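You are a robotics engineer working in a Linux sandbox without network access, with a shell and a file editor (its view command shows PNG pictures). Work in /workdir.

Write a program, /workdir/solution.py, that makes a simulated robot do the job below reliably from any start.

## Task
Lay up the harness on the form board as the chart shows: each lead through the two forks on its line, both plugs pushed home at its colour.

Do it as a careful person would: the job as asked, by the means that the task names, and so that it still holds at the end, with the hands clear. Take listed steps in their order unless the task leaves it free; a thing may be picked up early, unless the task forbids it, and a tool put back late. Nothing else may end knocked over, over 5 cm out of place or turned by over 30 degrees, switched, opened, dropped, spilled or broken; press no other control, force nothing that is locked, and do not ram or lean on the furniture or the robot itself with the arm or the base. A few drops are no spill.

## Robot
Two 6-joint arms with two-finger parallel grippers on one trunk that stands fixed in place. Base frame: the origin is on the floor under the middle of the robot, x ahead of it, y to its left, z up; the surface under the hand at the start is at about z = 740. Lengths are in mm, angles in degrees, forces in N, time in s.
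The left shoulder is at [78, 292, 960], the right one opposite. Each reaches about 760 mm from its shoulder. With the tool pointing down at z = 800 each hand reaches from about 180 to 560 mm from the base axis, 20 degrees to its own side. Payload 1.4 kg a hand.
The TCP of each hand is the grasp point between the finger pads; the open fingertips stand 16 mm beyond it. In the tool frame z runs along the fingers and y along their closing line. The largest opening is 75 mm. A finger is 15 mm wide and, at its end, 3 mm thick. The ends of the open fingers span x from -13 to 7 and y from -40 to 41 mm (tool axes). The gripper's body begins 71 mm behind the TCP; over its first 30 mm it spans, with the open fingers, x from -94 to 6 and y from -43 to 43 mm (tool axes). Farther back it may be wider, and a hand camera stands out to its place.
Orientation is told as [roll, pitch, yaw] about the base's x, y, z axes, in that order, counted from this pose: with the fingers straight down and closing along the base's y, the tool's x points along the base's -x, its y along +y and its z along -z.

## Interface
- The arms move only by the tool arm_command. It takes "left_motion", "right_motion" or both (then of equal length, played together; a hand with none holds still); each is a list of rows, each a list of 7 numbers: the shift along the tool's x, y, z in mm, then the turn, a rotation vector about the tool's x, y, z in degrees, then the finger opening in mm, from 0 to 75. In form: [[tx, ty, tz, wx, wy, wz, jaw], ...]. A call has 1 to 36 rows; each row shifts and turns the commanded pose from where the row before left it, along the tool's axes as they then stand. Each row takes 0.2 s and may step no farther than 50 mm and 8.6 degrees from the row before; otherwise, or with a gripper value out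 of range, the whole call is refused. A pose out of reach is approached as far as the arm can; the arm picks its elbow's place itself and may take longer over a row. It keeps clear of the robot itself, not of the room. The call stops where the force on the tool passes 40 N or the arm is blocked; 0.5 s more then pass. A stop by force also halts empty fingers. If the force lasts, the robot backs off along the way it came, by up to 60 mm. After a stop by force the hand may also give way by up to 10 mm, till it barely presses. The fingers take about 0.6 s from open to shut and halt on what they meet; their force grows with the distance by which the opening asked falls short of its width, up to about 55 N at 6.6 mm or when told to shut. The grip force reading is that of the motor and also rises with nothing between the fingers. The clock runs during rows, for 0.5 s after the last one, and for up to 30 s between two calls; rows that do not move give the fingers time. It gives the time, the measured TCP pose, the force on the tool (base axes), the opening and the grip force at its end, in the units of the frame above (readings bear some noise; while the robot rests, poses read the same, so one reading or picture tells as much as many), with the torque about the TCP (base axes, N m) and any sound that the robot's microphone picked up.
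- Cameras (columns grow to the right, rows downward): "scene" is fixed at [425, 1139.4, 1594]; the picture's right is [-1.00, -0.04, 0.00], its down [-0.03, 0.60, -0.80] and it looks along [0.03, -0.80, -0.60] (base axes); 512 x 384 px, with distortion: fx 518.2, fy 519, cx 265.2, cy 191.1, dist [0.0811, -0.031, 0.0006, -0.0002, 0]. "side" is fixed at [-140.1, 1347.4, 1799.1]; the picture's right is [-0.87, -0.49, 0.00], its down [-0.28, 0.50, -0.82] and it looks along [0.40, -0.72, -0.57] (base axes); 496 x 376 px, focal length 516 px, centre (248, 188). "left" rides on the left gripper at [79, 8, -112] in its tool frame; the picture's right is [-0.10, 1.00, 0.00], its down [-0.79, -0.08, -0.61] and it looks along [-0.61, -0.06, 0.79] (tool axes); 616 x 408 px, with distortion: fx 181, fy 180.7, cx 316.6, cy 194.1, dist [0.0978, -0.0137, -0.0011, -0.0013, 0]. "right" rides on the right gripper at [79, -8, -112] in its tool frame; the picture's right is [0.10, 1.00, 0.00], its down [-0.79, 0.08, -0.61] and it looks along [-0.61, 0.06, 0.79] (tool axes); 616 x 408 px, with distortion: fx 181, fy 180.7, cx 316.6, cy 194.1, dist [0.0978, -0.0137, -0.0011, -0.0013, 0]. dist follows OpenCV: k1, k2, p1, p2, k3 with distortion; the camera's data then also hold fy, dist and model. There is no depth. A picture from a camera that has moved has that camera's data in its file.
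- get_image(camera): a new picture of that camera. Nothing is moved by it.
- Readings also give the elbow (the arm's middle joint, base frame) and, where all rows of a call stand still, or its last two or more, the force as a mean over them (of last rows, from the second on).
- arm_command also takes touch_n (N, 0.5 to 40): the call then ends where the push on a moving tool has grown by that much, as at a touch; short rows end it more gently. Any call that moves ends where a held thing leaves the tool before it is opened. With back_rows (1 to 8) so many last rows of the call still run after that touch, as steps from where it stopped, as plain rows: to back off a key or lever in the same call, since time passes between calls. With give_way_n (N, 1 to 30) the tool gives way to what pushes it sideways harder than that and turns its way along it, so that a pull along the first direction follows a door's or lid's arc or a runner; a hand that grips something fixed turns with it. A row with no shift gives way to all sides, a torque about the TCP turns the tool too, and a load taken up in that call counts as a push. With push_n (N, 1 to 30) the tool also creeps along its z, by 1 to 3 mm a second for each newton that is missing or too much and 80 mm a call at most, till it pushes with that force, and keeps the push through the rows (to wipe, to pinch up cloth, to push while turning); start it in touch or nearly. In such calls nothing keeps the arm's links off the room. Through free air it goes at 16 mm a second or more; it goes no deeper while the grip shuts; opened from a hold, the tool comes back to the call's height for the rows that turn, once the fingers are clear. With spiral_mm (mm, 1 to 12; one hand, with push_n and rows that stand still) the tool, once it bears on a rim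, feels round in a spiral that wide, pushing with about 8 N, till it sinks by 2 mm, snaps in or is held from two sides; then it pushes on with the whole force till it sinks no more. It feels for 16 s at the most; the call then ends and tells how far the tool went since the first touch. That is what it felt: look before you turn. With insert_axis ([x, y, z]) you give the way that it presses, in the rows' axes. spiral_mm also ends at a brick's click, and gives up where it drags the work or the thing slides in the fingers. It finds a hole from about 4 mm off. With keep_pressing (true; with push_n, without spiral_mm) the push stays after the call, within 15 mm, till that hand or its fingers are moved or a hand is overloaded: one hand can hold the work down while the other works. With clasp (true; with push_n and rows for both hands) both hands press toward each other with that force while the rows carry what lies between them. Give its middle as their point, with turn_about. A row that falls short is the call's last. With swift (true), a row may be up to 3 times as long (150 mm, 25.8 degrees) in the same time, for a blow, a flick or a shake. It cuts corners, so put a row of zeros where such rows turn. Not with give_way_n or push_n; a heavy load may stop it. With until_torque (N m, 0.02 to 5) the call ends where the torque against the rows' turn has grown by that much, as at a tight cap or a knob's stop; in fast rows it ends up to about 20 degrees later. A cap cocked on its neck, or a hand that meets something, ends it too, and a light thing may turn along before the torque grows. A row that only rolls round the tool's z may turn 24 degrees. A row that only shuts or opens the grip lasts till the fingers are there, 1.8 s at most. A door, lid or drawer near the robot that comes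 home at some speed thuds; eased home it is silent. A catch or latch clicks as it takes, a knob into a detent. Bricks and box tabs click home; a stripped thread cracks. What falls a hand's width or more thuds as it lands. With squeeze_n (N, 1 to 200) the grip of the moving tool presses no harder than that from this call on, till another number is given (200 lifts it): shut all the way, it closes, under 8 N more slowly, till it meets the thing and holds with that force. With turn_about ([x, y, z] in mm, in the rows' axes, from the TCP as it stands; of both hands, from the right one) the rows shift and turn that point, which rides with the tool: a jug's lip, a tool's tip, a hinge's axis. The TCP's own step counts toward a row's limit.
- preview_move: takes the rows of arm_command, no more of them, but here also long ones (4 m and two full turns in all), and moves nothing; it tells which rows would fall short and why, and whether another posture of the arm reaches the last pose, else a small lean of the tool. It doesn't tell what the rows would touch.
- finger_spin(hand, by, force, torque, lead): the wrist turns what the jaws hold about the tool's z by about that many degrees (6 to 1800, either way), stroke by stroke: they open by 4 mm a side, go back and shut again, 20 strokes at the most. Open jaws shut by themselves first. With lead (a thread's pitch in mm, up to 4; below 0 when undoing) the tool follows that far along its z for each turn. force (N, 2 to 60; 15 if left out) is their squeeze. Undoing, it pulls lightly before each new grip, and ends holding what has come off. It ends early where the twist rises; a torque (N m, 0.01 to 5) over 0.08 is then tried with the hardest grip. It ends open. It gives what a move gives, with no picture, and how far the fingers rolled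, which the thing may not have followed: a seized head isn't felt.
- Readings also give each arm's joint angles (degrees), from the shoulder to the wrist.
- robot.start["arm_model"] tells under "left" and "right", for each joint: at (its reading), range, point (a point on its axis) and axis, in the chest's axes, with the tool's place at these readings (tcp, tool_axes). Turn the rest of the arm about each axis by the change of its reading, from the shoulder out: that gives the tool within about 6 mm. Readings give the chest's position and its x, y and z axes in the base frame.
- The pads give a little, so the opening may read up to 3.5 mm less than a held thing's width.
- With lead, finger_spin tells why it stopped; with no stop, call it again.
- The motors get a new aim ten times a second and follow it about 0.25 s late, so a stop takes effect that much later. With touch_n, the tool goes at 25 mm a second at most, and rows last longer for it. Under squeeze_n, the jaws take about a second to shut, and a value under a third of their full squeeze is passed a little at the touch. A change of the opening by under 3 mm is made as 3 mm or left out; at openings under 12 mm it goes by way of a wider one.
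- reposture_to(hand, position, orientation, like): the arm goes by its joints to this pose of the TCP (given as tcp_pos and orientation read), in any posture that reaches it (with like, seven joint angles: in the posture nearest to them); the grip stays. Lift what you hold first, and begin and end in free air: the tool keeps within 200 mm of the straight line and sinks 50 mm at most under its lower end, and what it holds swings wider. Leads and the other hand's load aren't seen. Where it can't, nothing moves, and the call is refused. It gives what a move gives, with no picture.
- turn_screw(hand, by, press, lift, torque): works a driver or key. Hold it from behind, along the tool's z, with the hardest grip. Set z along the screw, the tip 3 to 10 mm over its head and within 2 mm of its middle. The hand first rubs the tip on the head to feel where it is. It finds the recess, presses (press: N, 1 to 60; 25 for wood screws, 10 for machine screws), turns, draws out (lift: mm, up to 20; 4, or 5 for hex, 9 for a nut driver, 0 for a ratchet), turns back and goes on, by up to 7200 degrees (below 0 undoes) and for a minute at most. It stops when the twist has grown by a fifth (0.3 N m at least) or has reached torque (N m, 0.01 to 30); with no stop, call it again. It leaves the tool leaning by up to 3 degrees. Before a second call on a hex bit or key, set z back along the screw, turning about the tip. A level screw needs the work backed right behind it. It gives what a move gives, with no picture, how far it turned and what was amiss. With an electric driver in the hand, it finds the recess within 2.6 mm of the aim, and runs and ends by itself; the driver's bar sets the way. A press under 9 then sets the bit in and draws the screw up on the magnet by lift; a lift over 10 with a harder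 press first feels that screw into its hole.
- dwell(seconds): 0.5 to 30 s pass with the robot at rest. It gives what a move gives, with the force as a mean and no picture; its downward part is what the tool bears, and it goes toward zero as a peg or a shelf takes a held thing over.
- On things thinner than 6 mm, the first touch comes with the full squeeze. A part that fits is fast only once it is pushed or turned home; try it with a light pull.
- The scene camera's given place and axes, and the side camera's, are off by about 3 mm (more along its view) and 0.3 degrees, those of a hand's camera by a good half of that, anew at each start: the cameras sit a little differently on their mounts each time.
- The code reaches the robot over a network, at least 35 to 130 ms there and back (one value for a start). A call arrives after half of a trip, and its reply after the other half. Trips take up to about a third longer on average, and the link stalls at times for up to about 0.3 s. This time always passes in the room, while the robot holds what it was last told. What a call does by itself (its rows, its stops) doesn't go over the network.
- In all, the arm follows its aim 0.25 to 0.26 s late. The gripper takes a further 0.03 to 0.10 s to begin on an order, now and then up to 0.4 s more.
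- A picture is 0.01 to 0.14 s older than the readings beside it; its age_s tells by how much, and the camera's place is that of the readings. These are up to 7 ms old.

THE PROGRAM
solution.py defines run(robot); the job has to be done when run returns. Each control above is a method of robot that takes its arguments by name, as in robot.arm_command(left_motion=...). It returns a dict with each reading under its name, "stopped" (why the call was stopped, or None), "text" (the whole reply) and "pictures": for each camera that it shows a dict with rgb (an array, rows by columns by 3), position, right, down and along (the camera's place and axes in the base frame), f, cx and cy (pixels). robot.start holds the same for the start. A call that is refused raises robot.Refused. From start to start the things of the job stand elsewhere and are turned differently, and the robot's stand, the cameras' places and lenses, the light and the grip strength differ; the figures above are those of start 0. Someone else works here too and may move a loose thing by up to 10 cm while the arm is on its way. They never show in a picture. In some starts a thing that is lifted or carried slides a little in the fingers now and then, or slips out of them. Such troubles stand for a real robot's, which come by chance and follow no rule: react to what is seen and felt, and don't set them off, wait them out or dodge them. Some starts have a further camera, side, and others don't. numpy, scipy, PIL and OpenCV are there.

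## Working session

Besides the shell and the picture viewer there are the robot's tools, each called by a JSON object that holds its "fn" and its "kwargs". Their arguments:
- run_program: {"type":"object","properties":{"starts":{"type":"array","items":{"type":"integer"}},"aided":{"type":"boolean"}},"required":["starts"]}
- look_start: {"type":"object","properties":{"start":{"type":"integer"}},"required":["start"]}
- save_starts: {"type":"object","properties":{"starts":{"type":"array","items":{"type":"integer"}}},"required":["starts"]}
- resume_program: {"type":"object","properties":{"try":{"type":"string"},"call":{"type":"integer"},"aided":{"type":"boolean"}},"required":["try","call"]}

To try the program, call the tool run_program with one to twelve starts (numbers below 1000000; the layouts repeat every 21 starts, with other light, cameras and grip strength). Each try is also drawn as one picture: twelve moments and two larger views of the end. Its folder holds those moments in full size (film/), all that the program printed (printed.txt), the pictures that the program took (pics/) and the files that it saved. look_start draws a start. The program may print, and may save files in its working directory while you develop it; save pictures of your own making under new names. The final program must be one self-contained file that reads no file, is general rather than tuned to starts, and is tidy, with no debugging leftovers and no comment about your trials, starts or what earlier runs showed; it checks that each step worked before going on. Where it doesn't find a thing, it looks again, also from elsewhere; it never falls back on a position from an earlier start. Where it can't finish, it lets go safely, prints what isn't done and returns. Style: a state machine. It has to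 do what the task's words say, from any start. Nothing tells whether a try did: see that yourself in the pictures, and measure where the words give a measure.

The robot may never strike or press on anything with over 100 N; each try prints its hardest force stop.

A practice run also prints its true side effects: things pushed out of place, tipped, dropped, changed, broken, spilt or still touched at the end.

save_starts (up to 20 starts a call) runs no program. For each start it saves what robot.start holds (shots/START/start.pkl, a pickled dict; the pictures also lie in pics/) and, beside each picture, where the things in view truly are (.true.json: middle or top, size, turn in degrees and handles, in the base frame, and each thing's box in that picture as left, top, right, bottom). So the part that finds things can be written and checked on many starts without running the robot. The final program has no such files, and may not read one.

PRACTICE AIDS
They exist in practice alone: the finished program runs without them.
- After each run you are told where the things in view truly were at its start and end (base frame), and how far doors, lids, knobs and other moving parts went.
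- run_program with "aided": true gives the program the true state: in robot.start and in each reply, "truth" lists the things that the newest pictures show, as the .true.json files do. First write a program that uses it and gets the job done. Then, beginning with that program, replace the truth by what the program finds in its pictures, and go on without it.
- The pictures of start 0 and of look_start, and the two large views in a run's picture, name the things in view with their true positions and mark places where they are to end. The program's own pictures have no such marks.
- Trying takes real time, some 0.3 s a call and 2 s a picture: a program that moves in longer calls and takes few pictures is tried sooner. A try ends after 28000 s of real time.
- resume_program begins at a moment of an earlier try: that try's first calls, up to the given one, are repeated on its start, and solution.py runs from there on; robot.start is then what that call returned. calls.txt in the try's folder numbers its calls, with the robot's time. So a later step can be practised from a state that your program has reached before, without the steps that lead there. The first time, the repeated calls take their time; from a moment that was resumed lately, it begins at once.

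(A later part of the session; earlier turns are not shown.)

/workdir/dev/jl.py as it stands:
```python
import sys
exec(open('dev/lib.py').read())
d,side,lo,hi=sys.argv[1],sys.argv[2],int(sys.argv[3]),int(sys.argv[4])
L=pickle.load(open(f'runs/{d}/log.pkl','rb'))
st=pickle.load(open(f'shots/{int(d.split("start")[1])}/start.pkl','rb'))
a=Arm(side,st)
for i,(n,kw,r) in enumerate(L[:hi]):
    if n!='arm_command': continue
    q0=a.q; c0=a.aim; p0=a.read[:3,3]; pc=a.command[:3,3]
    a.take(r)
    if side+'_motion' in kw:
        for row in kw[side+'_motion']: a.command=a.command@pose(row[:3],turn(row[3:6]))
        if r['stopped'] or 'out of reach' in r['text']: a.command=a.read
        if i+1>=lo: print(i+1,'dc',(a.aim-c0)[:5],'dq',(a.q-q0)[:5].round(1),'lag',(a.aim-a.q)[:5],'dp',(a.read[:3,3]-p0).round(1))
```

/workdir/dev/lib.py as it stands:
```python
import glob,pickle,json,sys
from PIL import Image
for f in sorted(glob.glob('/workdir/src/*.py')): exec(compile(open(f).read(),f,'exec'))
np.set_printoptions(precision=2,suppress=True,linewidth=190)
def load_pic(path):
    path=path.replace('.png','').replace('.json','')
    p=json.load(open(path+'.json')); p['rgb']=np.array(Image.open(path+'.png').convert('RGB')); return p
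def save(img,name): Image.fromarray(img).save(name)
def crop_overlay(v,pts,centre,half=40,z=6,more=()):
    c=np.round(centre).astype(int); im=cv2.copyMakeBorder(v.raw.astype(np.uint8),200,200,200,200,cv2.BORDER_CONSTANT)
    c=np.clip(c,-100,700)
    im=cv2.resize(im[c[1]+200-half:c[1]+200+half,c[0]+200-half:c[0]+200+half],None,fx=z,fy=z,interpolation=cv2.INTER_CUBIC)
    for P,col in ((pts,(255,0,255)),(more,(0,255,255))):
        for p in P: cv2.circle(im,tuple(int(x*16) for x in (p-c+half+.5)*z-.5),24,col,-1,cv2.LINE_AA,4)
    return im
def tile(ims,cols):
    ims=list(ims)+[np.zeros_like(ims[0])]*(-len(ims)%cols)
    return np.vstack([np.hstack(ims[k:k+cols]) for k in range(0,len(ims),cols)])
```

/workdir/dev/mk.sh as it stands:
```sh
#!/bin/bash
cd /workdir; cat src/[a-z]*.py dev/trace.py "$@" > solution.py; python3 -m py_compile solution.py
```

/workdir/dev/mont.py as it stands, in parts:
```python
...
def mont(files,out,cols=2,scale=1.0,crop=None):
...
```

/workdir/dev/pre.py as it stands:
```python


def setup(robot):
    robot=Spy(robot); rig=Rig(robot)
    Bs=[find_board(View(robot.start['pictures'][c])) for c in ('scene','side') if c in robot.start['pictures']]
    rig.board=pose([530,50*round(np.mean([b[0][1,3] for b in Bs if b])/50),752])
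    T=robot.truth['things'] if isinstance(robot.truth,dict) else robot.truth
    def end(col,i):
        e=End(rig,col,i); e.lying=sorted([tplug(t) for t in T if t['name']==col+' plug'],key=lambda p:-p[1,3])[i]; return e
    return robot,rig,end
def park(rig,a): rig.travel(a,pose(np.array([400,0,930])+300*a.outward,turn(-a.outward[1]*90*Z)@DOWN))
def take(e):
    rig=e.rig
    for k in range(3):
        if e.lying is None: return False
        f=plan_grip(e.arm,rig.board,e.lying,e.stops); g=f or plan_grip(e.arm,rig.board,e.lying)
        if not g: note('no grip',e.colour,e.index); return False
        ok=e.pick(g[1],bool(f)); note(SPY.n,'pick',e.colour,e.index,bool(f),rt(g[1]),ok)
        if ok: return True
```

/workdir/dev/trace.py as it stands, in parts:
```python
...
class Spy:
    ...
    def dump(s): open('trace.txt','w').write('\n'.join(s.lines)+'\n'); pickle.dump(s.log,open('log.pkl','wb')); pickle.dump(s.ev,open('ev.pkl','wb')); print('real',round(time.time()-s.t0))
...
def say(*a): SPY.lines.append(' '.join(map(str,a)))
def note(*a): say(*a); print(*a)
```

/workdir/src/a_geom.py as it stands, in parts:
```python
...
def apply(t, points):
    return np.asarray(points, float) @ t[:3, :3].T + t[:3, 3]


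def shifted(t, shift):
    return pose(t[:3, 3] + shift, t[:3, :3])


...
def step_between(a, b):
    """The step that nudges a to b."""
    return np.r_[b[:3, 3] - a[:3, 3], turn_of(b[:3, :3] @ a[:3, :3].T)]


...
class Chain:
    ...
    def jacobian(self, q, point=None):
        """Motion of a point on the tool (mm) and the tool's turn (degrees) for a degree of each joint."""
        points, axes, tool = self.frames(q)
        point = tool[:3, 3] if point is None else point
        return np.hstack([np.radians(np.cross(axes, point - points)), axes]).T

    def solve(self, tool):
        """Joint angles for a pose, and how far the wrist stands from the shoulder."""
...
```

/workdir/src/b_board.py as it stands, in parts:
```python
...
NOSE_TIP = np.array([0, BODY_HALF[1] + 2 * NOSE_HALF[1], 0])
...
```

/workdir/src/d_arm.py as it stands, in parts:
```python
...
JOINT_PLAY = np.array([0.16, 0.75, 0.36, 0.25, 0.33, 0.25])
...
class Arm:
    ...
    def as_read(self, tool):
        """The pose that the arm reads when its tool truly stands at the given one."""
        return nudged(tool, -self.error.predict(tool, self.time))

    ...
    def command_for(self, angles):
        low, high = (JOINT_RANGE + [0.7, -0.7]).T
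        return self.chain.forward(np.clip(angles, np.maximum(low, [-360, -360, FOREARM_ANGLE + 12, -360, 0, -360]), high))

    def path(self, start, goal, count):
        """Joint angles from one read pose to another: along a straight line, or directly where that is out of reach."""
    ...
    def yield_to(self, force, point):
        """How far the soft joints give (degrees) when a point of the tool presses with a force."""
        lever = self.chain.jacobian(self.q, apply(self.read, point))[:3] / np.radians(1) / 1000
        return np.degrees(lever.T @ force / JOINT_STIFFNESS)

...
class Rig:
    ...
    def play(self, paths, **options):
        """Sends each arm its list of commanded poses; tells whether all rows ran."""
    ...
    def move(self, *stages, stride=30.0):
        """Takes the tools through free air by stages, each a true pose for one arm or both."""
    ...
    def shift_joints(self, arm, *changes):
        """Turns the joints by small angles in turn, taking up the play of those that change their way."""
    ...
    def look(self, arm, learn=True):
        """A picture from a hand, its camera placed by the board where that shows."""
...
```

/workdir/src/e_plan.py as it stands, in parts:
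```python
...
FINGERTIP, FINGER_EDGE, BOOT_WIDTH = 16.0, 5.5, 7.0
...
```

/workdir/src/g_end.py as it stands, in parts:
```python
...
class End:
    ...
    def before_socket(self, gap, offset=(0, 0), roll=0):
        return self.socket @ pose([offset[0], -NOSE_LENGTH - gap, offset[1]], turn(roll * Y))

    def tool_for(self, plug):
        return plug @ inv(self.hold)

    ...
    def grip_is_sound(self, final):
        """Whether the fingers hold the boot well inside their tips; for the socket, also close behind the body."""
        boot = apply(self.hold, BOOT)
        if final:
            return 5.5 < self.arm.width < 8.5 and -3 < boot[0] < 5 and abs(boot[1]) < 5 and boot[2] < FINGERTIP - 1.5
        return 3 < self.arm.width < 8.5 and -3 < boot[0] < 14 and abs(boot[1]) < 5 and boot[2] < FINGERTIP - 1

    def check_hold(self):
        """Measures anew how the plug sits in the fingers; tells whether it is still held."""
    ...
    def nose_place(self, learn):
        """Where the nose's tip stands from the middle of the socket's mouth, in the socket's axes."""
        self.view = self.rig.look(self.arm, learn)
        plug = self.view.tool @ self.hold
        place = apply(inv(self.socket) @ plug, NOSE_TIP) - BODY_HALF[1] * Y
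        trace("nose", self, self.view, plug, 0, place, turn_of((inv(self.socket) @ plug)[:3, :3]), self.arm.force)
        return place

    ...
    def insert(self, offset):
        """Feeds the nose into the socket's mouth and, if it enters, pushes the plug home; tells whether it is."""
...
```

View /workdir/tmp/m.png

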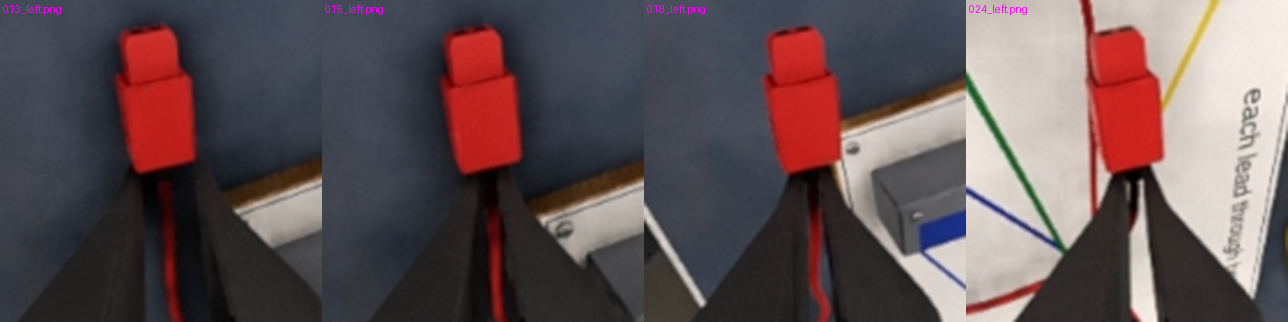

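View /workdir/tmp/m2.png

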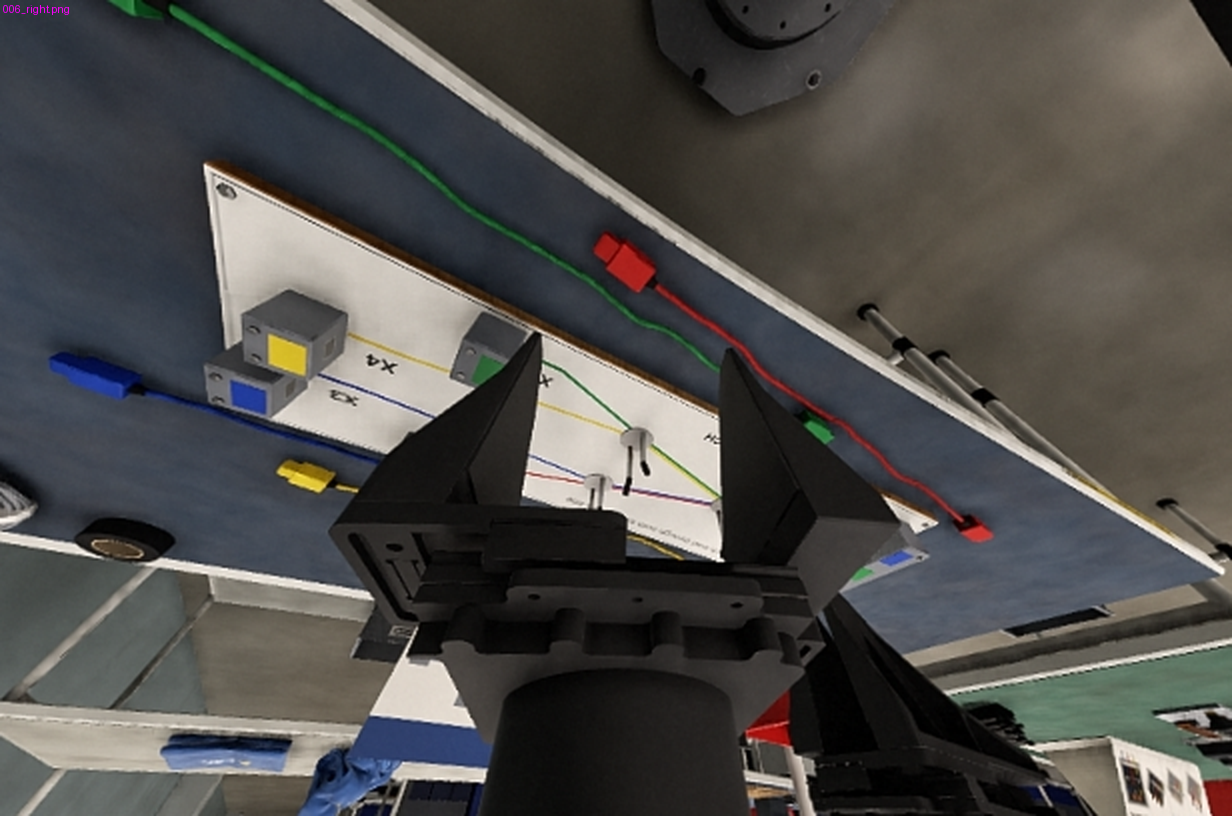

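```bash
cd /workdir && ls runs/016_start0/pics/*.png | sed 's/.*\///' | tr '\n' ' ' | head -c 2500; sed -n 160,172p runs/016_start0/calls.txt | cut -c1-150
```

```text
000_left.png 000_right.png 000_scene.png 000_side.png 001_left.png 002_right.png 005_left.png 008_right.png 010_right.png 012_right.png 022_right.png 032_right.png 043_right.png 054_right.png 056_right.png 066_right.png 075_right.png 083_right.png 093_right.png 095_right.png 106_right.png 117_right.png 126_right.png 137_right.png 139_right.png 151_right.png 153_left.png 155_left.png 165_left.png 175_left.png 179_left.png 180_right.png 183_left.png 188_left.png 192_left.png 196_left.png 200_left.png 202_left.png 208_left.png 211_left.png 213_left.png 215_left.png 222_left.png 226_left.png 230_left.png 234_left.png 237_left.png 239_left.png 246_right.png 250_right.png 254_right.png 256_right.png 263_right.png 267_right.png 271_right.png 275_right.png 278_right.png 284_right.png 286_right.png 288_right.png 295_right.png 297_right.png 304_right.png 307_right.png 314_right.png 316_left.png 318_left.png 329_left.png 339_left.png 348_left.png 358_left.png 360_left.png 370_left.png 380_left.png 383_left.png 384_right.png 388_left.png 392_left.png 394_left.png 396_left.png 398_left.png 400_left.png 406_left.png 411_left.png 415_left.png 419_left.png 421_left.png 423_left.png 425_left.png 432_right.png 436_right.png 438_right.png 440_right.png 442_right.png 448_right.png 452_right.png 457_right.png 461_right.png 463_right.png 465_right.png 467_right.png 473_right.png 477_right.png 481_right.png 485_right.png 487_right.png 489_right.png 495_right.png 499_right.png 503_right.png 505_right.png 513_right.png 515_right.png 524_right.png 533_right.png 541_right.png 543_left.png 545_left.png 554_left.png 558_left.png 559_right.png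 565_right.png 567_right.png 569_right.png 579_right.png 583_left.png 584_right.png 587_left.png 591_left.png 594_left.png 596_left.png 602_left.png 604_left.png 608_left.png 612_left.png 615_left.png 621_left.png 625_left.png 629_left.png 631_left.png 636_left.png 638_left.png 646_right.png 650_right.png 652_right.png 658_right.png 660_right.png 662_right.png 667_right.png 669_right.png 675_right.png 679_right.png 681_right.png 688_scene.png 160 206.3 s arm_command
161 207.6 s arm_command
162 207.6 s get_image
163 209.0 s arm_command
164 210.2 s arm_command
165 211.4 s arm_command
166 211.5 s get_image
167 212.8 s arm_command
168 214.0 s arm_command
169 214.1 s get_image
170 216.4 s arm_command
171 216.5 s get_image
172 218.2 s arm_command
```

```bash
cd /workdir && cat >> dev/lib.py <<'E'
def picmap(d):
    L=pickle.load(open(f'/workdir/runs/{d}/log.pkl','rb'))
    fs=sorted([f for f in glob.glob(f'/workdir/runs/{d}/pics/*.png') if '/000_' not in f],key=lambda f:int(f.split('/')[-1].split('_')[0]))
    ns=[i+1 for i,l in enumerate(L) if l[0]=='get_image']
    return dict(zip(ns,fs)) if len(ns)==len(fs) else print('mismatch',len(ns),len(fs))
E
cat > dev/show.py <<'E'
exec(open('/workdir/dev/lib.py').read())
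sys.path.insert(0,'/workdir/dev'); from mont import mont
a=sys.argv[1:]; d=a[0]; M=picmap(d); crop=None; sc=1
if a[1].startswith('z'): crop=(220,120,420,290); sc=float(a[1][1:]); a=a[1:]
mont([M[int(n)] for n in a[2:]],'/workdir/tmp/m.png',int(a[1]),sc,crop)
E
python3 dev/show.py 016_start0 2 166 239 350 390; cp tmp/m.png tmp/m2.png; python3 dev/show.py 016_start0 z3 2 166 239 350 390
```

```text
(no output)
```

View /workdir/tmp/m2.png

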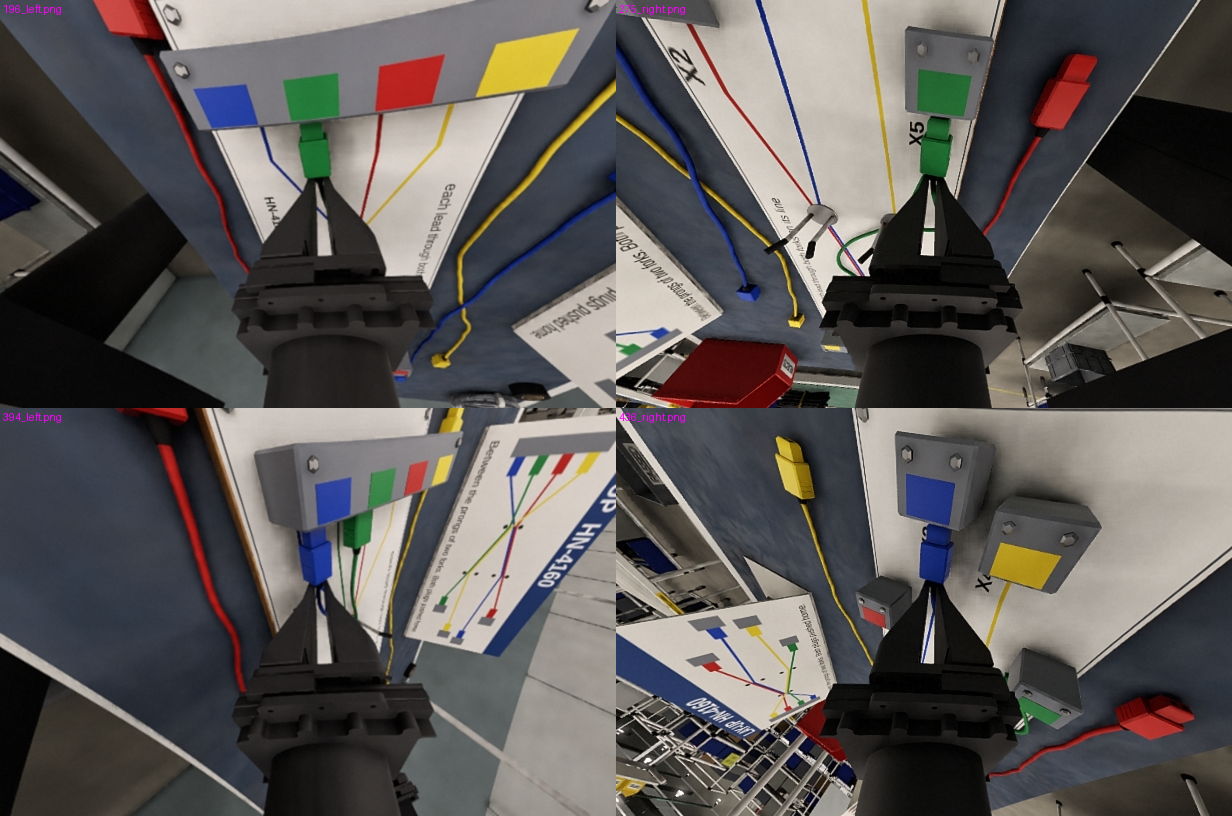

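View /workdir/tmp/m.png

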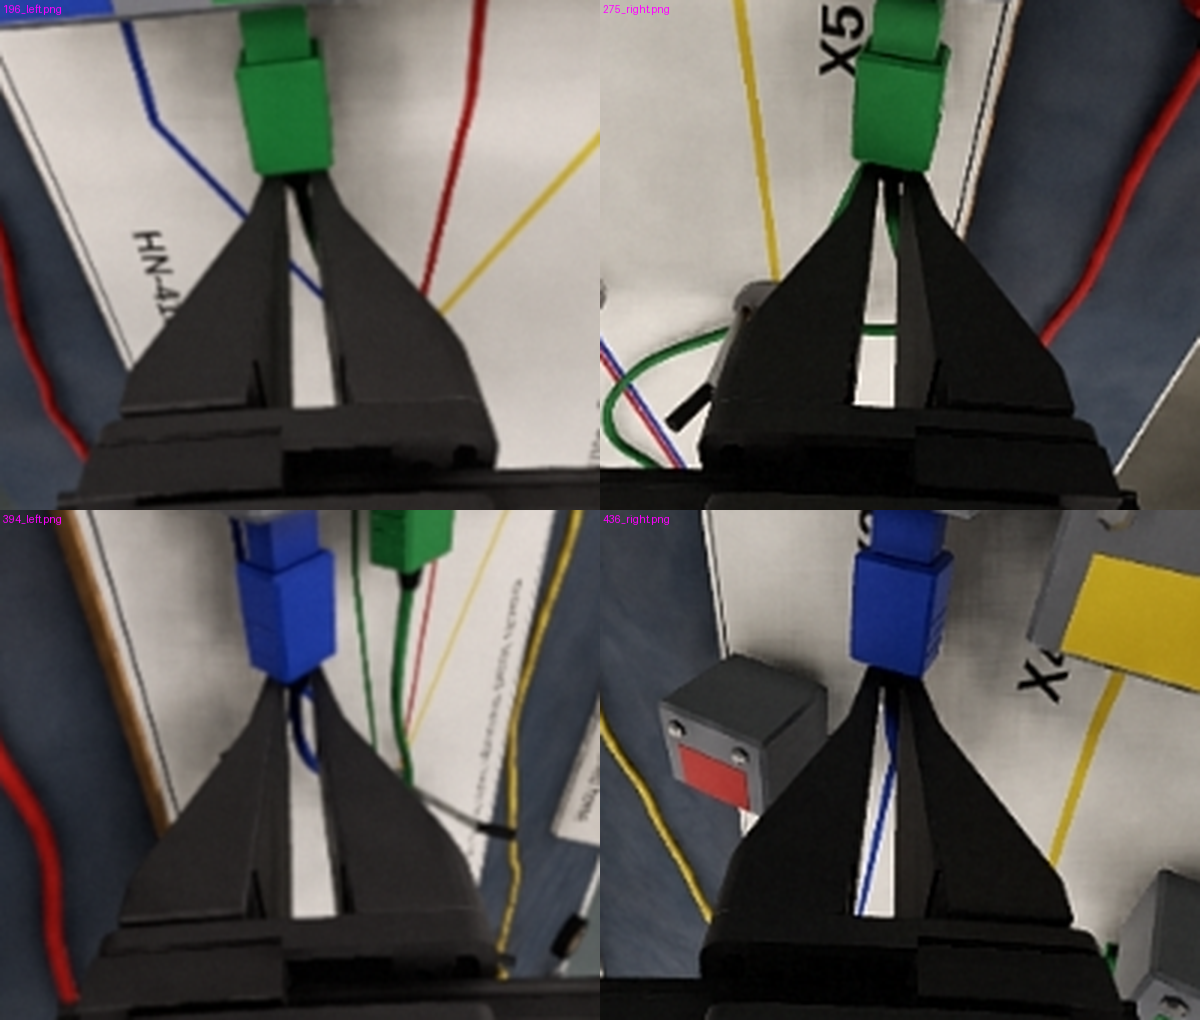

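```bash
cd /workdir && python3 dev/jl.py 016_start0 left 150 182; python3 dev/jl.py 016_start0 right 209 262; grep -v '~' runs/017_start3/trace.txt | cut -c1-200 | head -50
```

```text
152 dc [ 0.48 11.25 -0.76 -5.47  0.55] dq [ 0.4 11.4 -1.1 -5.1  0.6] lag [ 0.22  0.68 -0.35 -0.09  0.45] dp [  3.9  -2.  -85.2]
153 dc [-1.34 -4.36 14.39 -8.53 -1.08] dq [-1.  -4.5 14.1 -8.5 -0.4] lag [-0.12  0.81 -0.07 -0.12 -0.23] dp [-38.9  14.1 -24. ]
155 dc [-1.94 -1.65  0.42 -0.35 -0.27] dq [-1.9 -0.1  0.  -0.3 -0.3] lag [-0.16 -0.74  0.35 -0.17 -0.2 ] dp [ 3.8 14.3  0.8]
156 dc [ 0.03 -0.    0.28  0.53  0.02] dq [ 0.   0.   0.6 -0.1  0. ] lag [-0.13 -0.74  0.03  0.45 -0.18] dp [-3.3  0.  -2.2]
157 dc [-0.04 -0.   -0.9   0.14  0.04] dq [-0.1  0.  -0.1  0.2  0. ] lag [-0.07 -0.74 -0.77  0.39 -0.14] dp [-0.2  0.3  0.3]
159 dc [-0.06 -0.   -0.43  0.12  0.06] dq [-0.1  0.  -1.1  0.5  0. ] lag [-0.02 -0.74 -0.11  0.01 -0.08] dp [5.2 0.5 4.8]
160 dc [ 0.39 -0.    1.39 -0.75  0.01] dq [ 0.2  0.   0.7 -0.5  0. ] lag [ 0.17 -0.74  0.58 -0.24 -0.06] dp [-2.4 -1.3 -2.9]
161 dc [-0.34 -0.    0.07  0.6   0.63] dq [-0.2  0.   0.6  0.   0.2] lag [ 0.02 -0.74  0.05  0.36  0.37] dp [-3.5  2.3 -2.1]
163 dc [ 0.38 -0.   -1.16  0.13 -0.06] dq [ 0.2  0.  -0.7  0.5 -0.1] lag [ 0.2  -0.74 -0.41 -0.01  0.41] dp [ 2.  -1.6  2.9]
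164 dc [-0.01 -0.    0.83 -0.79 -0.01] dq [ 0.   0.   0.1 -0.6  0.1] lag [ 0.19 -0.74  0.32 -0.21  0.31] dp [ 1.8 -0.6 -0.5]
165 dc [-0.03 -0.    0.12  0.64  0.03] dq [0.  0.  0.7 0.3 0. ] lag [ 0.16 -0.74 -0.26  0.13  0.33] dp [-5.1  1.4 -2.6]
167 dc [ 0.09 -0.   -1.22 -0.06 -0.67] dq [ 0.  -0.1 -1.2  0.1 -0.1] lag [ 0.25 -0.64 -0.28 -0.03 -0.23] dp [ 6.7 -2.1  4.7]
168 dc [ 0.05  0.    1.25 -0.05  0.05] dq [ 0.1  0.   0.8 -0.2  0. ] lag [ 0.19 -0.64  0.17  0.12 -0.19] dp [-3.8  0.5 -2.6]
170 dc [-3.95  1.48  0.43  2.35  9.61] dq [-0.8  0.1  0.2  0.6  0.9] lag [-2.96  0.75  0.41  1.87  8.52] dp [-2.9  9.4 -0.8]
172 dc [  3.93  -2.76  -1.03  -2.72 -10.14] dq [ 0.6 -0.5 -0.5 -0.3 -1.1] lag [ 0.37 -1.51 -0.12 -0.55 -0.52] dp [ 4.8 -9.   4.4]
173 dc [ 0.7   0.   -0.04 -0.13 -0.07] dq [ 0.6 -0.1 -0.1  0.   0. ] lag [ 0.47 -1.41 -0.06 -0.68 -0.59] dp [-0.6 -4.9  1.1]
174 dc [-0.79  0.    1.28 -0.57  0.06] dq [-0.3 -0.4  1.3 -1.5 -0.1] lag [-0.02 -1.01 -0.08  0.25 -0.42] dp [ 0.8  2.6 -1.9]
175 dc [-0.16  0.    0.2   0.62  0.69] dq [ 0.  -0.3  0.5  0.5  0.2] lag [-0.19 -0.71 -0.38  0.38  0.06] dp [-4.1  1.4  0.1]
176 dc [-0.17  0.    0.12 -1.15 -0.67] dq [-0.2  0.   0.  -0.6 -0.2] lag [-0.15 -0.71 -0.26 -0.17 -0.4 ] dp [ 2.8  0.1 -0.2]
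178 dc [-4.02  1.48  0.44  2.83  9.67] dq [-1.6  0.2  0.3  0.2  1.2] lag [-2.58  0.57 -0.12  2.47  8.06] dp [-0.9 16.1 -1.3]
180 dc [-5.29  0.34  0.67  3.74 15.07] dq [-0.8  0.1 -0.1  0.4  1.5] lag [-7.06  0.81  0.65  5.8  21.63] dp [-0.5 11.5  0.6]
182 dc [-2.41  0.14  0.28  1.55  6.05] dq [-0.3  0.   0.2 -0.1  0.4] lag [-9.17  0.94  0.74  7.45 27.29] dp [-0.2  2.9 -0.2]
210 dc [  7.69  11.78 -14.3    1.55  -1.66] dq [  7.8  11.3 -14.5   2.5  -1.1] lag [ 0.03  1.38 -0.53 -0.6  -0.51] dp [  5.8  75.1 -29.8]
212 dc [-1.47 -4.67  6.34 -4.    0.87] dq [-1.2 -2.3  5.9 -4.   0.1] lag [-0.24 -0.99 -0.09 -0.6   0.26] dp [ -0.1 -13.9  -6.4]
213 dc [ 0.36 -0.   -1.77  1.73  0.24] dq [ 0.1 -0.3 -0.3  0.4  0. ] lag [ 0.03 -0.69 -1.57  0.73  0.5 ] dp [0.2 1.5 4. ]
214 dc [-0.06 -0.   -0.26  0.39  0.13] dq [ 0.  -0.1 -0.9  1.   0.1] lag [-0.03 -0.59 -0.92  0.12  0.53] dp [1.1 0.4 4.3]
216 dc [-0.43  0.    1.32 -1.27 -0.02] dq [-0.2  0.   0.4 -0.5  0.1] lag [-0.26 -0.59 -0.01 -0.65  0.42] dp [ 1.5 -1.4 -1.3]
217 dc [-0.02 -0.    0.36 -0.09  0.01] dq [-0.2 -0.1  0.6 -0.4  0. ] lag [-0.08 -0.49 -0.25 -0.34  0.42] dp [-0.8 -2.9 -1.8]
218 dc [ 0.48 -0.   -0.74  0.05 -0.01] dq [ 0.3  0.  -0.2  0.2  0.1] lag [ 0.1  -0.49 -0.79 -0.49  0.31] dp [-0.9  2.4  1. ]
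220 dc [-3.36  2.02  2.1   8.76  7.24] dq [-0.6  0.1  0.4  0.6  0.7] lag [-2.66  1.42  0.91  7.67  6.85] dp [ 0.1 -8.2 -1. ]
222 dc [ 3.45 -3.29 -2.65 -9.02 -7.78] dq [ 0.5 -1.  -0.4 -1.2 -0.8] lag [ 0.28 -0.87 -1.34 -0.15 -0.12] dp [ 3.8 11.1  7.7]
223 dc [ 0.54  0.   -0.18 -0.48 -0.08] dq [ 0.4 -0.3 -0.5 -0.3 -0.1] lag [ 0.43 -0.57 -1.02 -0.33 -0.1 ] dp [1.8 6.  3.9]
224 dc [-0.96  1.76  2.01  0.76 -0.21] dq [-0.5  0.6  0.8  0.6 -0.2] lag [-0.04  0.59  0.2  -0.17 -0.12] dp [-4.3 -8.4 -7.9]
225 dc [ 0.44  0.    0.32 -0.51  0.75] dq [ 0.2  0.   0.4 -0.3  0.2] lag [ 0.21  0.59  0.12 -0.38  0.43] dp [-0.7  0.2 -1.1]
226 dc [0.05 0.   0.03 0.6  0.07] dq [ 0.1  0.   1.  -0.2  0.1] lag [ 0.16  0.59 -0.85  0.42  0.4 ] dp [-4.1 -2.2 -3.6]
228 dc [ 0.01  0.   -1.39  0.04 -0.03] dq [ 0.   0.  -1.7  0.7  0. ] lag [ 0.17  0.59 -0.54 -0.25  0.37] dp [4.4 3.9 6.4]
229 dc [-0.37  0.    1.36 -0.8  -0.  ] dq [-0.3  0.   0.8 -0.8  0. ] lag [ 0.1   0.59  0.02 -0.25  0.36] dp [ 1.1 -2.4 -3.4]
230 dc [ 0.48 -0.   -0.04  0.97 -0.01] dq [0.3 0.  0.4 0.2 0. ] lag [ 0.28  0.59 -0.42  0.52  0.35] dp [-4.2 -0.5 -1.5]
232 dc [ 0.02  0.   -1.03 -0.5  -0.06] dq [ 0.   0.  -0.2  0.1  0. ] lag [ 0.29  0.59 -1.25 -0.08  0.29] dp [0.6 0.9 0.8]
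233 dc [-0.38 -0.   -0.21  0.56 -0.01] dq [-0.1  0.1 -0.7  0.6  0. ] lag [ 0.01  0.49 -0.76 -0.11  0.29] dp [ 2.  -0.5  2.8]
234 dc [ 0.36  0.    1.07 -0.82 -0.03] dq [ 0.1 -0.1  0.8 -1.   0. ] lag [ 0.27  0.59 -0.49  0.06  0.25] dp [-1.4  0.8 -3.7]
236 dc [-0.    0.   -0.94  0.66 -0.63] dq [ 0.1  0.1 -0.6  0.7 -0.1] lag [ 0.17  0.49 -0.83  0.03 -0.28] dp [0.2 1.3 2.5]
237 dc [-0.37  0.    0.77 -0.04  0.71] dq [-0.2  0.   0.1 -0.1  0.2] lag [ 0.    0.49 -0.16  0.09  0.23] dp [ 1.  -2.   0.1]
238 dc [ 0.37  0.    0.13 -0.5  -0.07] dq [ 0.2  0.  -0.1  0.1  0. ] lag [ 0.17  0.49  0.08 -0.51  0.16] dp [-0.9  1.4 -0.1]
240 dc [-3.49  0.74  1.53  8.94  7.27] dq [-0.7  0.4 -0.4  1.4  0.6] lag [-2.62  0.84  2.01  7.03  6.83] dp [ 0.4 -9.6 -0.4]
242 dc [ 3.47 -2.02 -2.05 -9.1  -7.79] dq [ 0.5 -0.2  0.2 -1.6 -0.9] lag [ 0.35 -0.98 -0.24 -0.47 -0.06] dp [ 1.   9.9 -0.4]
243 dc [ 0.52  0.   -0.17 -0.47 -0.08] dq [ 0.6 -0.1  0.  -0.6  0. ] lag [ 0.27 -0.88 -0.41 -0.34 -0.13] dp [-1.1  5.8  0.6]
244 dc [-0.83  0.    1.75 -0.38  0.7 ] dq [-0.4 -0.4  1.7 -0.5  0.2] lag [-0.17 -0.48 -0.36 -0.21  0.37] dp [-2.1 -7.  -4. ]
245 dc [-0.16  0.    0.01 -0.34 -0.05] dq [-0.1  0.   0.  -0.1  0.1] lag [-0.23 -0.48 -0.35 -0.45  0.22] dp [ 0.8 -0.8  0.4]
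246 dc [-0.06  0.    0.1  -0.38 -0.75] dq [-0.2  0.   0.  -0.3 -0.4] lag [-0.09 -0.48 -0.25 -0.53 -0.13] dp [ 1.6  0.3 -0.5]
248 dc [-3.26  2.03  1.55  8.96  7.91] dq [-0.6  0.2  0.4  0.9  0.9] lag [-2.75  1.35  0.9   7.53  6.89] dp [-0.5 -9.9 -1.7]
250 dc [ 0.27  0.   -0.   -0.42  0.  ] dq [-0.4 -0.1  0.  -0.1 -1.2] lag [-2.08  1.45  0.9   7.21  8.09] dp [ 0.2  0.3 -0.6]
252 dc [ 2.51 -3.31 -2.01 -8.11 -8.4 ] dq [ 0.5 -1.5  0.2 -1.1 -0.6] lag [-0.06 -0.36 -1.31  0.2   0.28] dp [ 3.   9.9 10.1]
253 dc [ 0.66  0.   -0.21 -0.6  -0.1 ] dq [ 0.2  0.  -0.3 -0.3  0. ] lag [ 0.4  -0.36 -1.22 -0.1   0.18] dp [1.3 3.  0.8]
254 dc [ 0.17  2.79 -0.79  1.77  1.52] dq [ 0.4  1.3 -1.2  1.4  1.4] lag [ 0.17  1.14 -0.81  0.27  0.3 ] dp [-1.6 -2.7 -3.6]
255 dc [-0.04  0.    1.32 -0.77 -0.87] dq [-0.1  0.   1.5 -0.7 -0.3] lag [ 0.22  1.14 -0.99  0.2  -0.27] dp [-5.1 -2.8 -6. ]
256 dc [-0.01  0.   -1.35  0.67  0.63] dq [ 0.   0.  -1.   0.4  0. ] lag [ 0.21  1.14 -1.34  0.48  0.36] dp [3.1 2.3 3.5]
258 dc [-3.39  0.74  2.11  8.39  7.31] dq [-0.5  0.7 -0.5  1.4  0.7] lag [-2.68  1.18  1.27  7.47  6.98] dp [-0.7 -8.4 -2.3]
260 dc [ 3.46 -2.02 -2.66 -8.64 -7.85] dq [ 0.5  0.  -1.3 -0.4 -1.1] lag [ 0.29 -0.84 -0.09 -0.77  0.23] dp [ 3.2 11.8  4.1]
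261 dc [ 0.53  0.   -0.17 -0.48 -0.08] dq [ 0.5 -0.1  0.  -0.5  0.1] lag [ 0.32 -0.74 -0.26 -0.75  0.05] dp [-1.1  4.1  0. ]
262 dc [0. 0. 0. 0. 0.] dq [0. 0. 0. 0. 0.] lag [ 0.32 -0.74 -0.26 -0.75  0.05] dp [0.1 0.1 0.2]
5 sight rB (172, 208) 0.96  err [-0.3  0.8  0.5] y1 p0
7 sight rB (160, 217) 0.85  err [-0.9  1.2  0.4] y-2 p1
15 shut rB (158, 214) 0.83 boot [ 2.2  0.2 13.3] [-19.6   0.1  -0.9] w 7.0 err [-1.4  1.  -0.6] y-1 p1 [ 0.2 -0.5  1. ]
15 pick red 1 True -20/0 True
17 hold rB (135, 145) 0.64 boot [ 2.3 -0.2 13.5] [-19.2   0.6  -0.5] w 7.0 err [ 1.2  0.8 -1.8] y-1 p1
---- spiral (0, 2)
20 nose rB (113, 122) 0.00  err [ 0.9  0.9 -2.2] y-1 p1 TRUE [ 0.6 -1.2  2.6] p-1 [ 0.  -2.1  0.7] [-0.2  0.7  0.1] [ 1.2  0.3 -1. ]
time 19.5
22 nose rB (91, 96) 0.00  err [ 2.1  2.3 -2.7] y3 p-4 TRUE [ 0.2  5.7 -0.7] p-4 [-3.4  3.1 -5.2] [-8.5 -0.3  5.5] [-1.8  9.3  3.5]
24 hold rB (118, 126) 0.68 boot [ 2.7  0.7 13.4] [-19.8   0.4  -0.6] w 6.8 err [ 1.2  0.7 -3.5] y2 p-2
---- spiral (2.5, -3)
28 nose rB (117, 126) 0.00  err [-0.3  1.2 -1.6] y-2 p4 TRUE [-0.4  5.8  0.2] p-2 [0.7 4.6 0.1] [ 1.7  0.3 -0.9] [ 1.4  2.  -2.5]
time 18.5
30 nose rB (95, 100) 0.00  err [ 1.1  2.4 -3.5] y4 p-6 TRUE [-0.6  7.8 -0.2] p2 [-3.3  5.3 -6.1] [-3.8 -1.3  3. ] [-3.   8.  -2.3]
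32 hold rB (117, 127) 0.80 boot [ 4.   0.5 13.9] [-19.4  -4.   -1.5] w 6.2 err [ 0.7  0.3 -1.4] y-1 p4
---- spiral (-3, 0)
36 nose rB (117, 127) 0.00  err [ 0.4  0.3 -1. ] y-1 p6 TRUE [ 0.   6.7 -0.7] p-4 [0.  6.5 0.8] [ 1.8 -0.7 -1.1] [-1.7 -0.7 -1.6]
time 19.799999999999997
38 nose rB (94, 100) 0.00  err [ 3.7  1.8 -4.9] y8 p-7 TRUE [0.3 7.8 0. ] p0 [-6.9  5.7 -7.6] [-6.5 -0.8  5.3] [ 0.9  9.2 -2.1]
40 hold rB (119, 130) 0.80 boot [ 6.6 -0.2 13.1] [-19.4 -13.4  -0.6] w 5.7 err [ 0.2  0.  -1.7] y-2 p1
---- sweep (0, 2)
44 nose rB (101, 111) 0.00  err [ 0.6 -0.8  0.7] y-2 p8 TRUE [0.6 5.6 0.1] p-7 [1.  6.6 4.2] [ 1.2 -0.3 -1.4] [-1.1 -2.6 -3.7]
46 nose rB (101, 110) 0.00  err [ 0.3 -0.6  0.9] y-3 p10 TRUE [0.2 5.6 0.1] p-7 [1.1 6.4 5. ] [ 2.6 -0.1 -0.9] [ 1.4  0.4 -3.1]
48 nose rB (101, 110) 0.00  err [ 0.2 -0.6  1.7] y-3 p10 TRUE [ 0.2  5.6 -0.9] p-7 [1.1 6.3 4.8] [ 2.7 -0.1 -0.9] [ 2.7  2.4 -1.7]
50 nose rB (102, 111) 0.00  err [-0.  -0.5  1.1] y-4 p10 TRUE [-0.2  5.6  0.1] p-7 [1.4 6.3 5.2] [ 2.7  0.2 -0.8] [ 3.   6.6 -4.9]
52 hold rB (111, 121) 0.76 boot [ 7.8  0.4 13.7] [-19.8 -15.5  -1.5] w 5.1 err [-0.1 -0.5  1.3] y-3 p12
---- sweep (2.5, -3)
56 nose rB (113, 124) 0.00  err [-0.2 -1.4  1.3] y-4 p12 TRUE [-0.2  4.3 -0.6] p-11 [1.5 6.2 5.9] [ 1.3  0.7 -0.8] [ 1.1 -1.9 -4.9]
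58 nose rB (110, 122) 0.00  err [-0.4 -1.3  1.8] y-4 p13 TRUE [-0.2  4.3 -0.6] p-11 [1.7 6.1 6.4] [ 1.5  1.1 -0.8] [ 2.3  1.8 -2.5]
60 nose rB (110, 122) 0.00  err [-0.5 -1.3  1.8] y-4 p12 TRUE [-0.2  4.3 -0.6] p-11 [1.8 6.1 6.4] [ 1.5  1.1 -0.8] [-0.8 -0.9 -1.9]
62 nose rB (112, 123) 0.00  err [-0.6 -1.3  2. ] y-4 p14 TRUE [-0.2  4.2 -1. ] p-12 [2.  6.1 6.7] [ 1.6  1.  -0.8] [ 0.7  5.  -3.7]
64 hold rB (115, 127) 0.76 boot [ 7.5  0.4 13.7] [-19.7 -15.5  -2.6] w 4.9 err [-0.7 -1.   2. ] y-4 p16
---- sweep (-3, 0)
68 nose rB (116, 135) 0.00  err [5.7 0.6 4.5] y6 p23 TRUE [-0.3  0.   0.4] p-21 [-8.4  1.2 14.1] [ 1.5  2.4 -0.6] [-3.   0.2 -0.1]
70 nose rB (113, 129) 0.00  err [7.  0.3 5.1] y9 p26 TRUE [-0.2  1.4  0.2] p-24 [-10.6   3.5  16. ] [ 2.2  3.1 -0.7] [-0.7  4.7  0. ]
72 nose rB (110, 126) 0.00  err [7.5 0.3 3.7] y9 p22 TRUE [-0.1  1.  -0.2] p-20 [-11.2   2.5  12.4] [ 1.7  3.4 -0.6] [ 1.8  4.9 -0.7]
74 nose rB (112, 127) 0.00  err [6.6 0.8 3. ] y8 p19 TRUE [-0.4  1.3 -0.4] p-18 [-10.2   2.   10.5] [ 1.2  3.1 -0.8] [-0.2  4.2  0.9]
76 nose rB (113, 128) 0.00  err [ 6.   1.6 -0.2] y7 p14 TRUE [0.2 1.9 0.2] p-14 [-8.6  1.2  5.8] [ 0.1  2.9 -1.2] [0.4 4.8 1.7]
78 nose rB (166, 185) 0.00  err [ 1.2  0.7 -1.3] y39 p1 TRUE [ 9.3 60.  52.8] p9 [-6.  66.5 51.7] [ 9.9  4.7 -7.4] [ 0.6  0.  -1.1]
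```

```bash
cd /workdir && python3 - <<'E'
import re
s=open('src/g_end.py').read()
s=s.replace("""            return 5.5 < self.arm.width < 8.5 and -3 < boot[0] < 5 and abs(boot[1]) < 5 and boot[2] < FINGERTIP - 1.5
        return 3 < self.arm.width < 8.5 and -3 < boot[0] < 14 and abs(boot[1]) < 5 and boot[2] < FINGERTIP - 1""",
"""            return 6.2 < self.arm.width < 8.5 and -3 < boot[0] < 5 and abs(boot[1]) < 5 and boot[2] < FINGERTIP + 1
        return 4 < self.arm.width < 8.5 and -3 < boot[0] < 14 and abs(boot[1]) < 5 and boot[2] < FINGERTIP + 1""")
open('src/g_end.py','w').write(s)
E
cat > dev/e13.py <<'E'


def run(robot):
    robot,rig,end=setup(robot)
    try:
        k=int(abs(robot.start['left_tcp_pos'][0]*10))%4
        e=end(('red','green')[k//2],k%2); note('end',e.colour,e.index)
        arm=e.arm; rig.look(arm); park(rig,arm); rig.look(arm)
        if not take(e): return
        rig.move({arm:shifted(arm.tool,120*Z)},{arm:e.tool_for(shifted(e.before_socket(18),80*Z))},{arm:e.tool_for(e.before_socket(18))},stride=20)
        way=e.socket[:3,1]; e.check_hold(); nose=apply(e.hold,NOSE_TIP)
        rng=np.random.default_rng(1)
        def full_step(step):
            jac=arm.chain.jacobian(arm.q,apply(arm.read,nose))
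            return np.linalg.solve(jac.T@jac+0.003*np.eye(6),jac.T@step)
        ahead=full_step(np.r_[way,0,0,0]); press=arm.yield_to(way,nose); say('ahead',ahead*10,'press',press*10,'q',arm.q)
        s=np.sign(press); s[1:3]=1
        for name,delta,ramp in (('small',np.array([1,2.2,2,1.5,1.5,1.5]),(.5,0)),('slow',np.array([1,2.2,2,1.5,1.5,1.5]),(.8,.6,.4,.2,0)),('big',np.array([1.5,3,3,2.5,2.5,2.5]),(.6,.3,0))):
          say('----',name)
          for trial in range(2):
            off=rng.uniform(-3,3,2); goal=e.tool_for(e.before_socket(12,off))
            aim=arm.chain.solve(arm.as_read(goal))[0]+arm.sag+JOINT_PLAY*s
            for it in range(4):
                rig.play({arm:[arm.command_for(aim-f*delta*s) for f in (1,1,1,*ramp,0,0)]})
                view=rig.look(arm); tool=view.tool
                err=np.r_[apply(goal,nose)-apply(tool,nose),step_between(tool,goal)[3:]]
                say(robot.n,name,trial,it,'err',err,'lag',(arm.aim-arm.q).round(2)*10)
                if it<3: aim=aim+full_step(err)
            adv=6*ahead; adv=np.where(adv*s>0,adv,0); adv[1:3]=0
            rig.play({arm:[arm.command_for(aim+f*adv) for f in (.5,1,1,1)]})
            t2=rig.look(arm).tool; say(robot.n,'advance',(apply(t2,nose)-apply(tool,nose))@e.socket[:3,:3],'pred',(arm.chain.jacobian(arm.q,apply(arm.read,nose))[:3]@adv)@e.socket[:3,:3])
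        # squaring against the housing with a soft grip
        say('---- square')
        arm.sense=s.copy(); arm.sag=arm.aim-arm.q-JOINT_PLAY*s
        for sq,force in ((200,8),(12,8),(6,8),(3,8)):
            goal=e.tool_for(e.before_socket(2,(0,10))); rig.move({arm:goal},stride=6); e.nose_place(True); aim=arm.aim
            rig.shift_joints(arm,4*ahead,ahead+force*press); e.nose_place(False)
            rig.play({arm:[arm.command]*6},squeeze_n=sq); say('sq',sq,arm.width,rig.reply[arm.side+'_grip_force']); e.nose_place(False)
            rig.play({arm:[arm.command]*6},squeeze_n=200); say('hard',arm.width,rig.reply[arm.side+'_grip_force']); e.nose_place(False)
            rig.shift_joints(arm,aim-arm.aim-8*ahead); e.nose_place(True); e.check_hold()
    finally: robot.dump()
E
bash dev/mk.sh dev/pre.py dev/e13.py; python3 - <<'E'
import pickle
for i in range(20):
    s=pickle.load(open(f'/workdir/shots/{i}/start.pkl','rb')); print(i,int(abs(s['left_tcp_pos'][0]*10))%4,end='; ')
E
```

```text
0 1; 1 3; 2 1; 3 0; 4 1; 5 2; 6 0; 7 3; 8 1; 9 2; 10 0; 11 3; 12 3; 13 1; 14 1; 15 2; 16 3; 17 1; 18 1; 19 0; 
```

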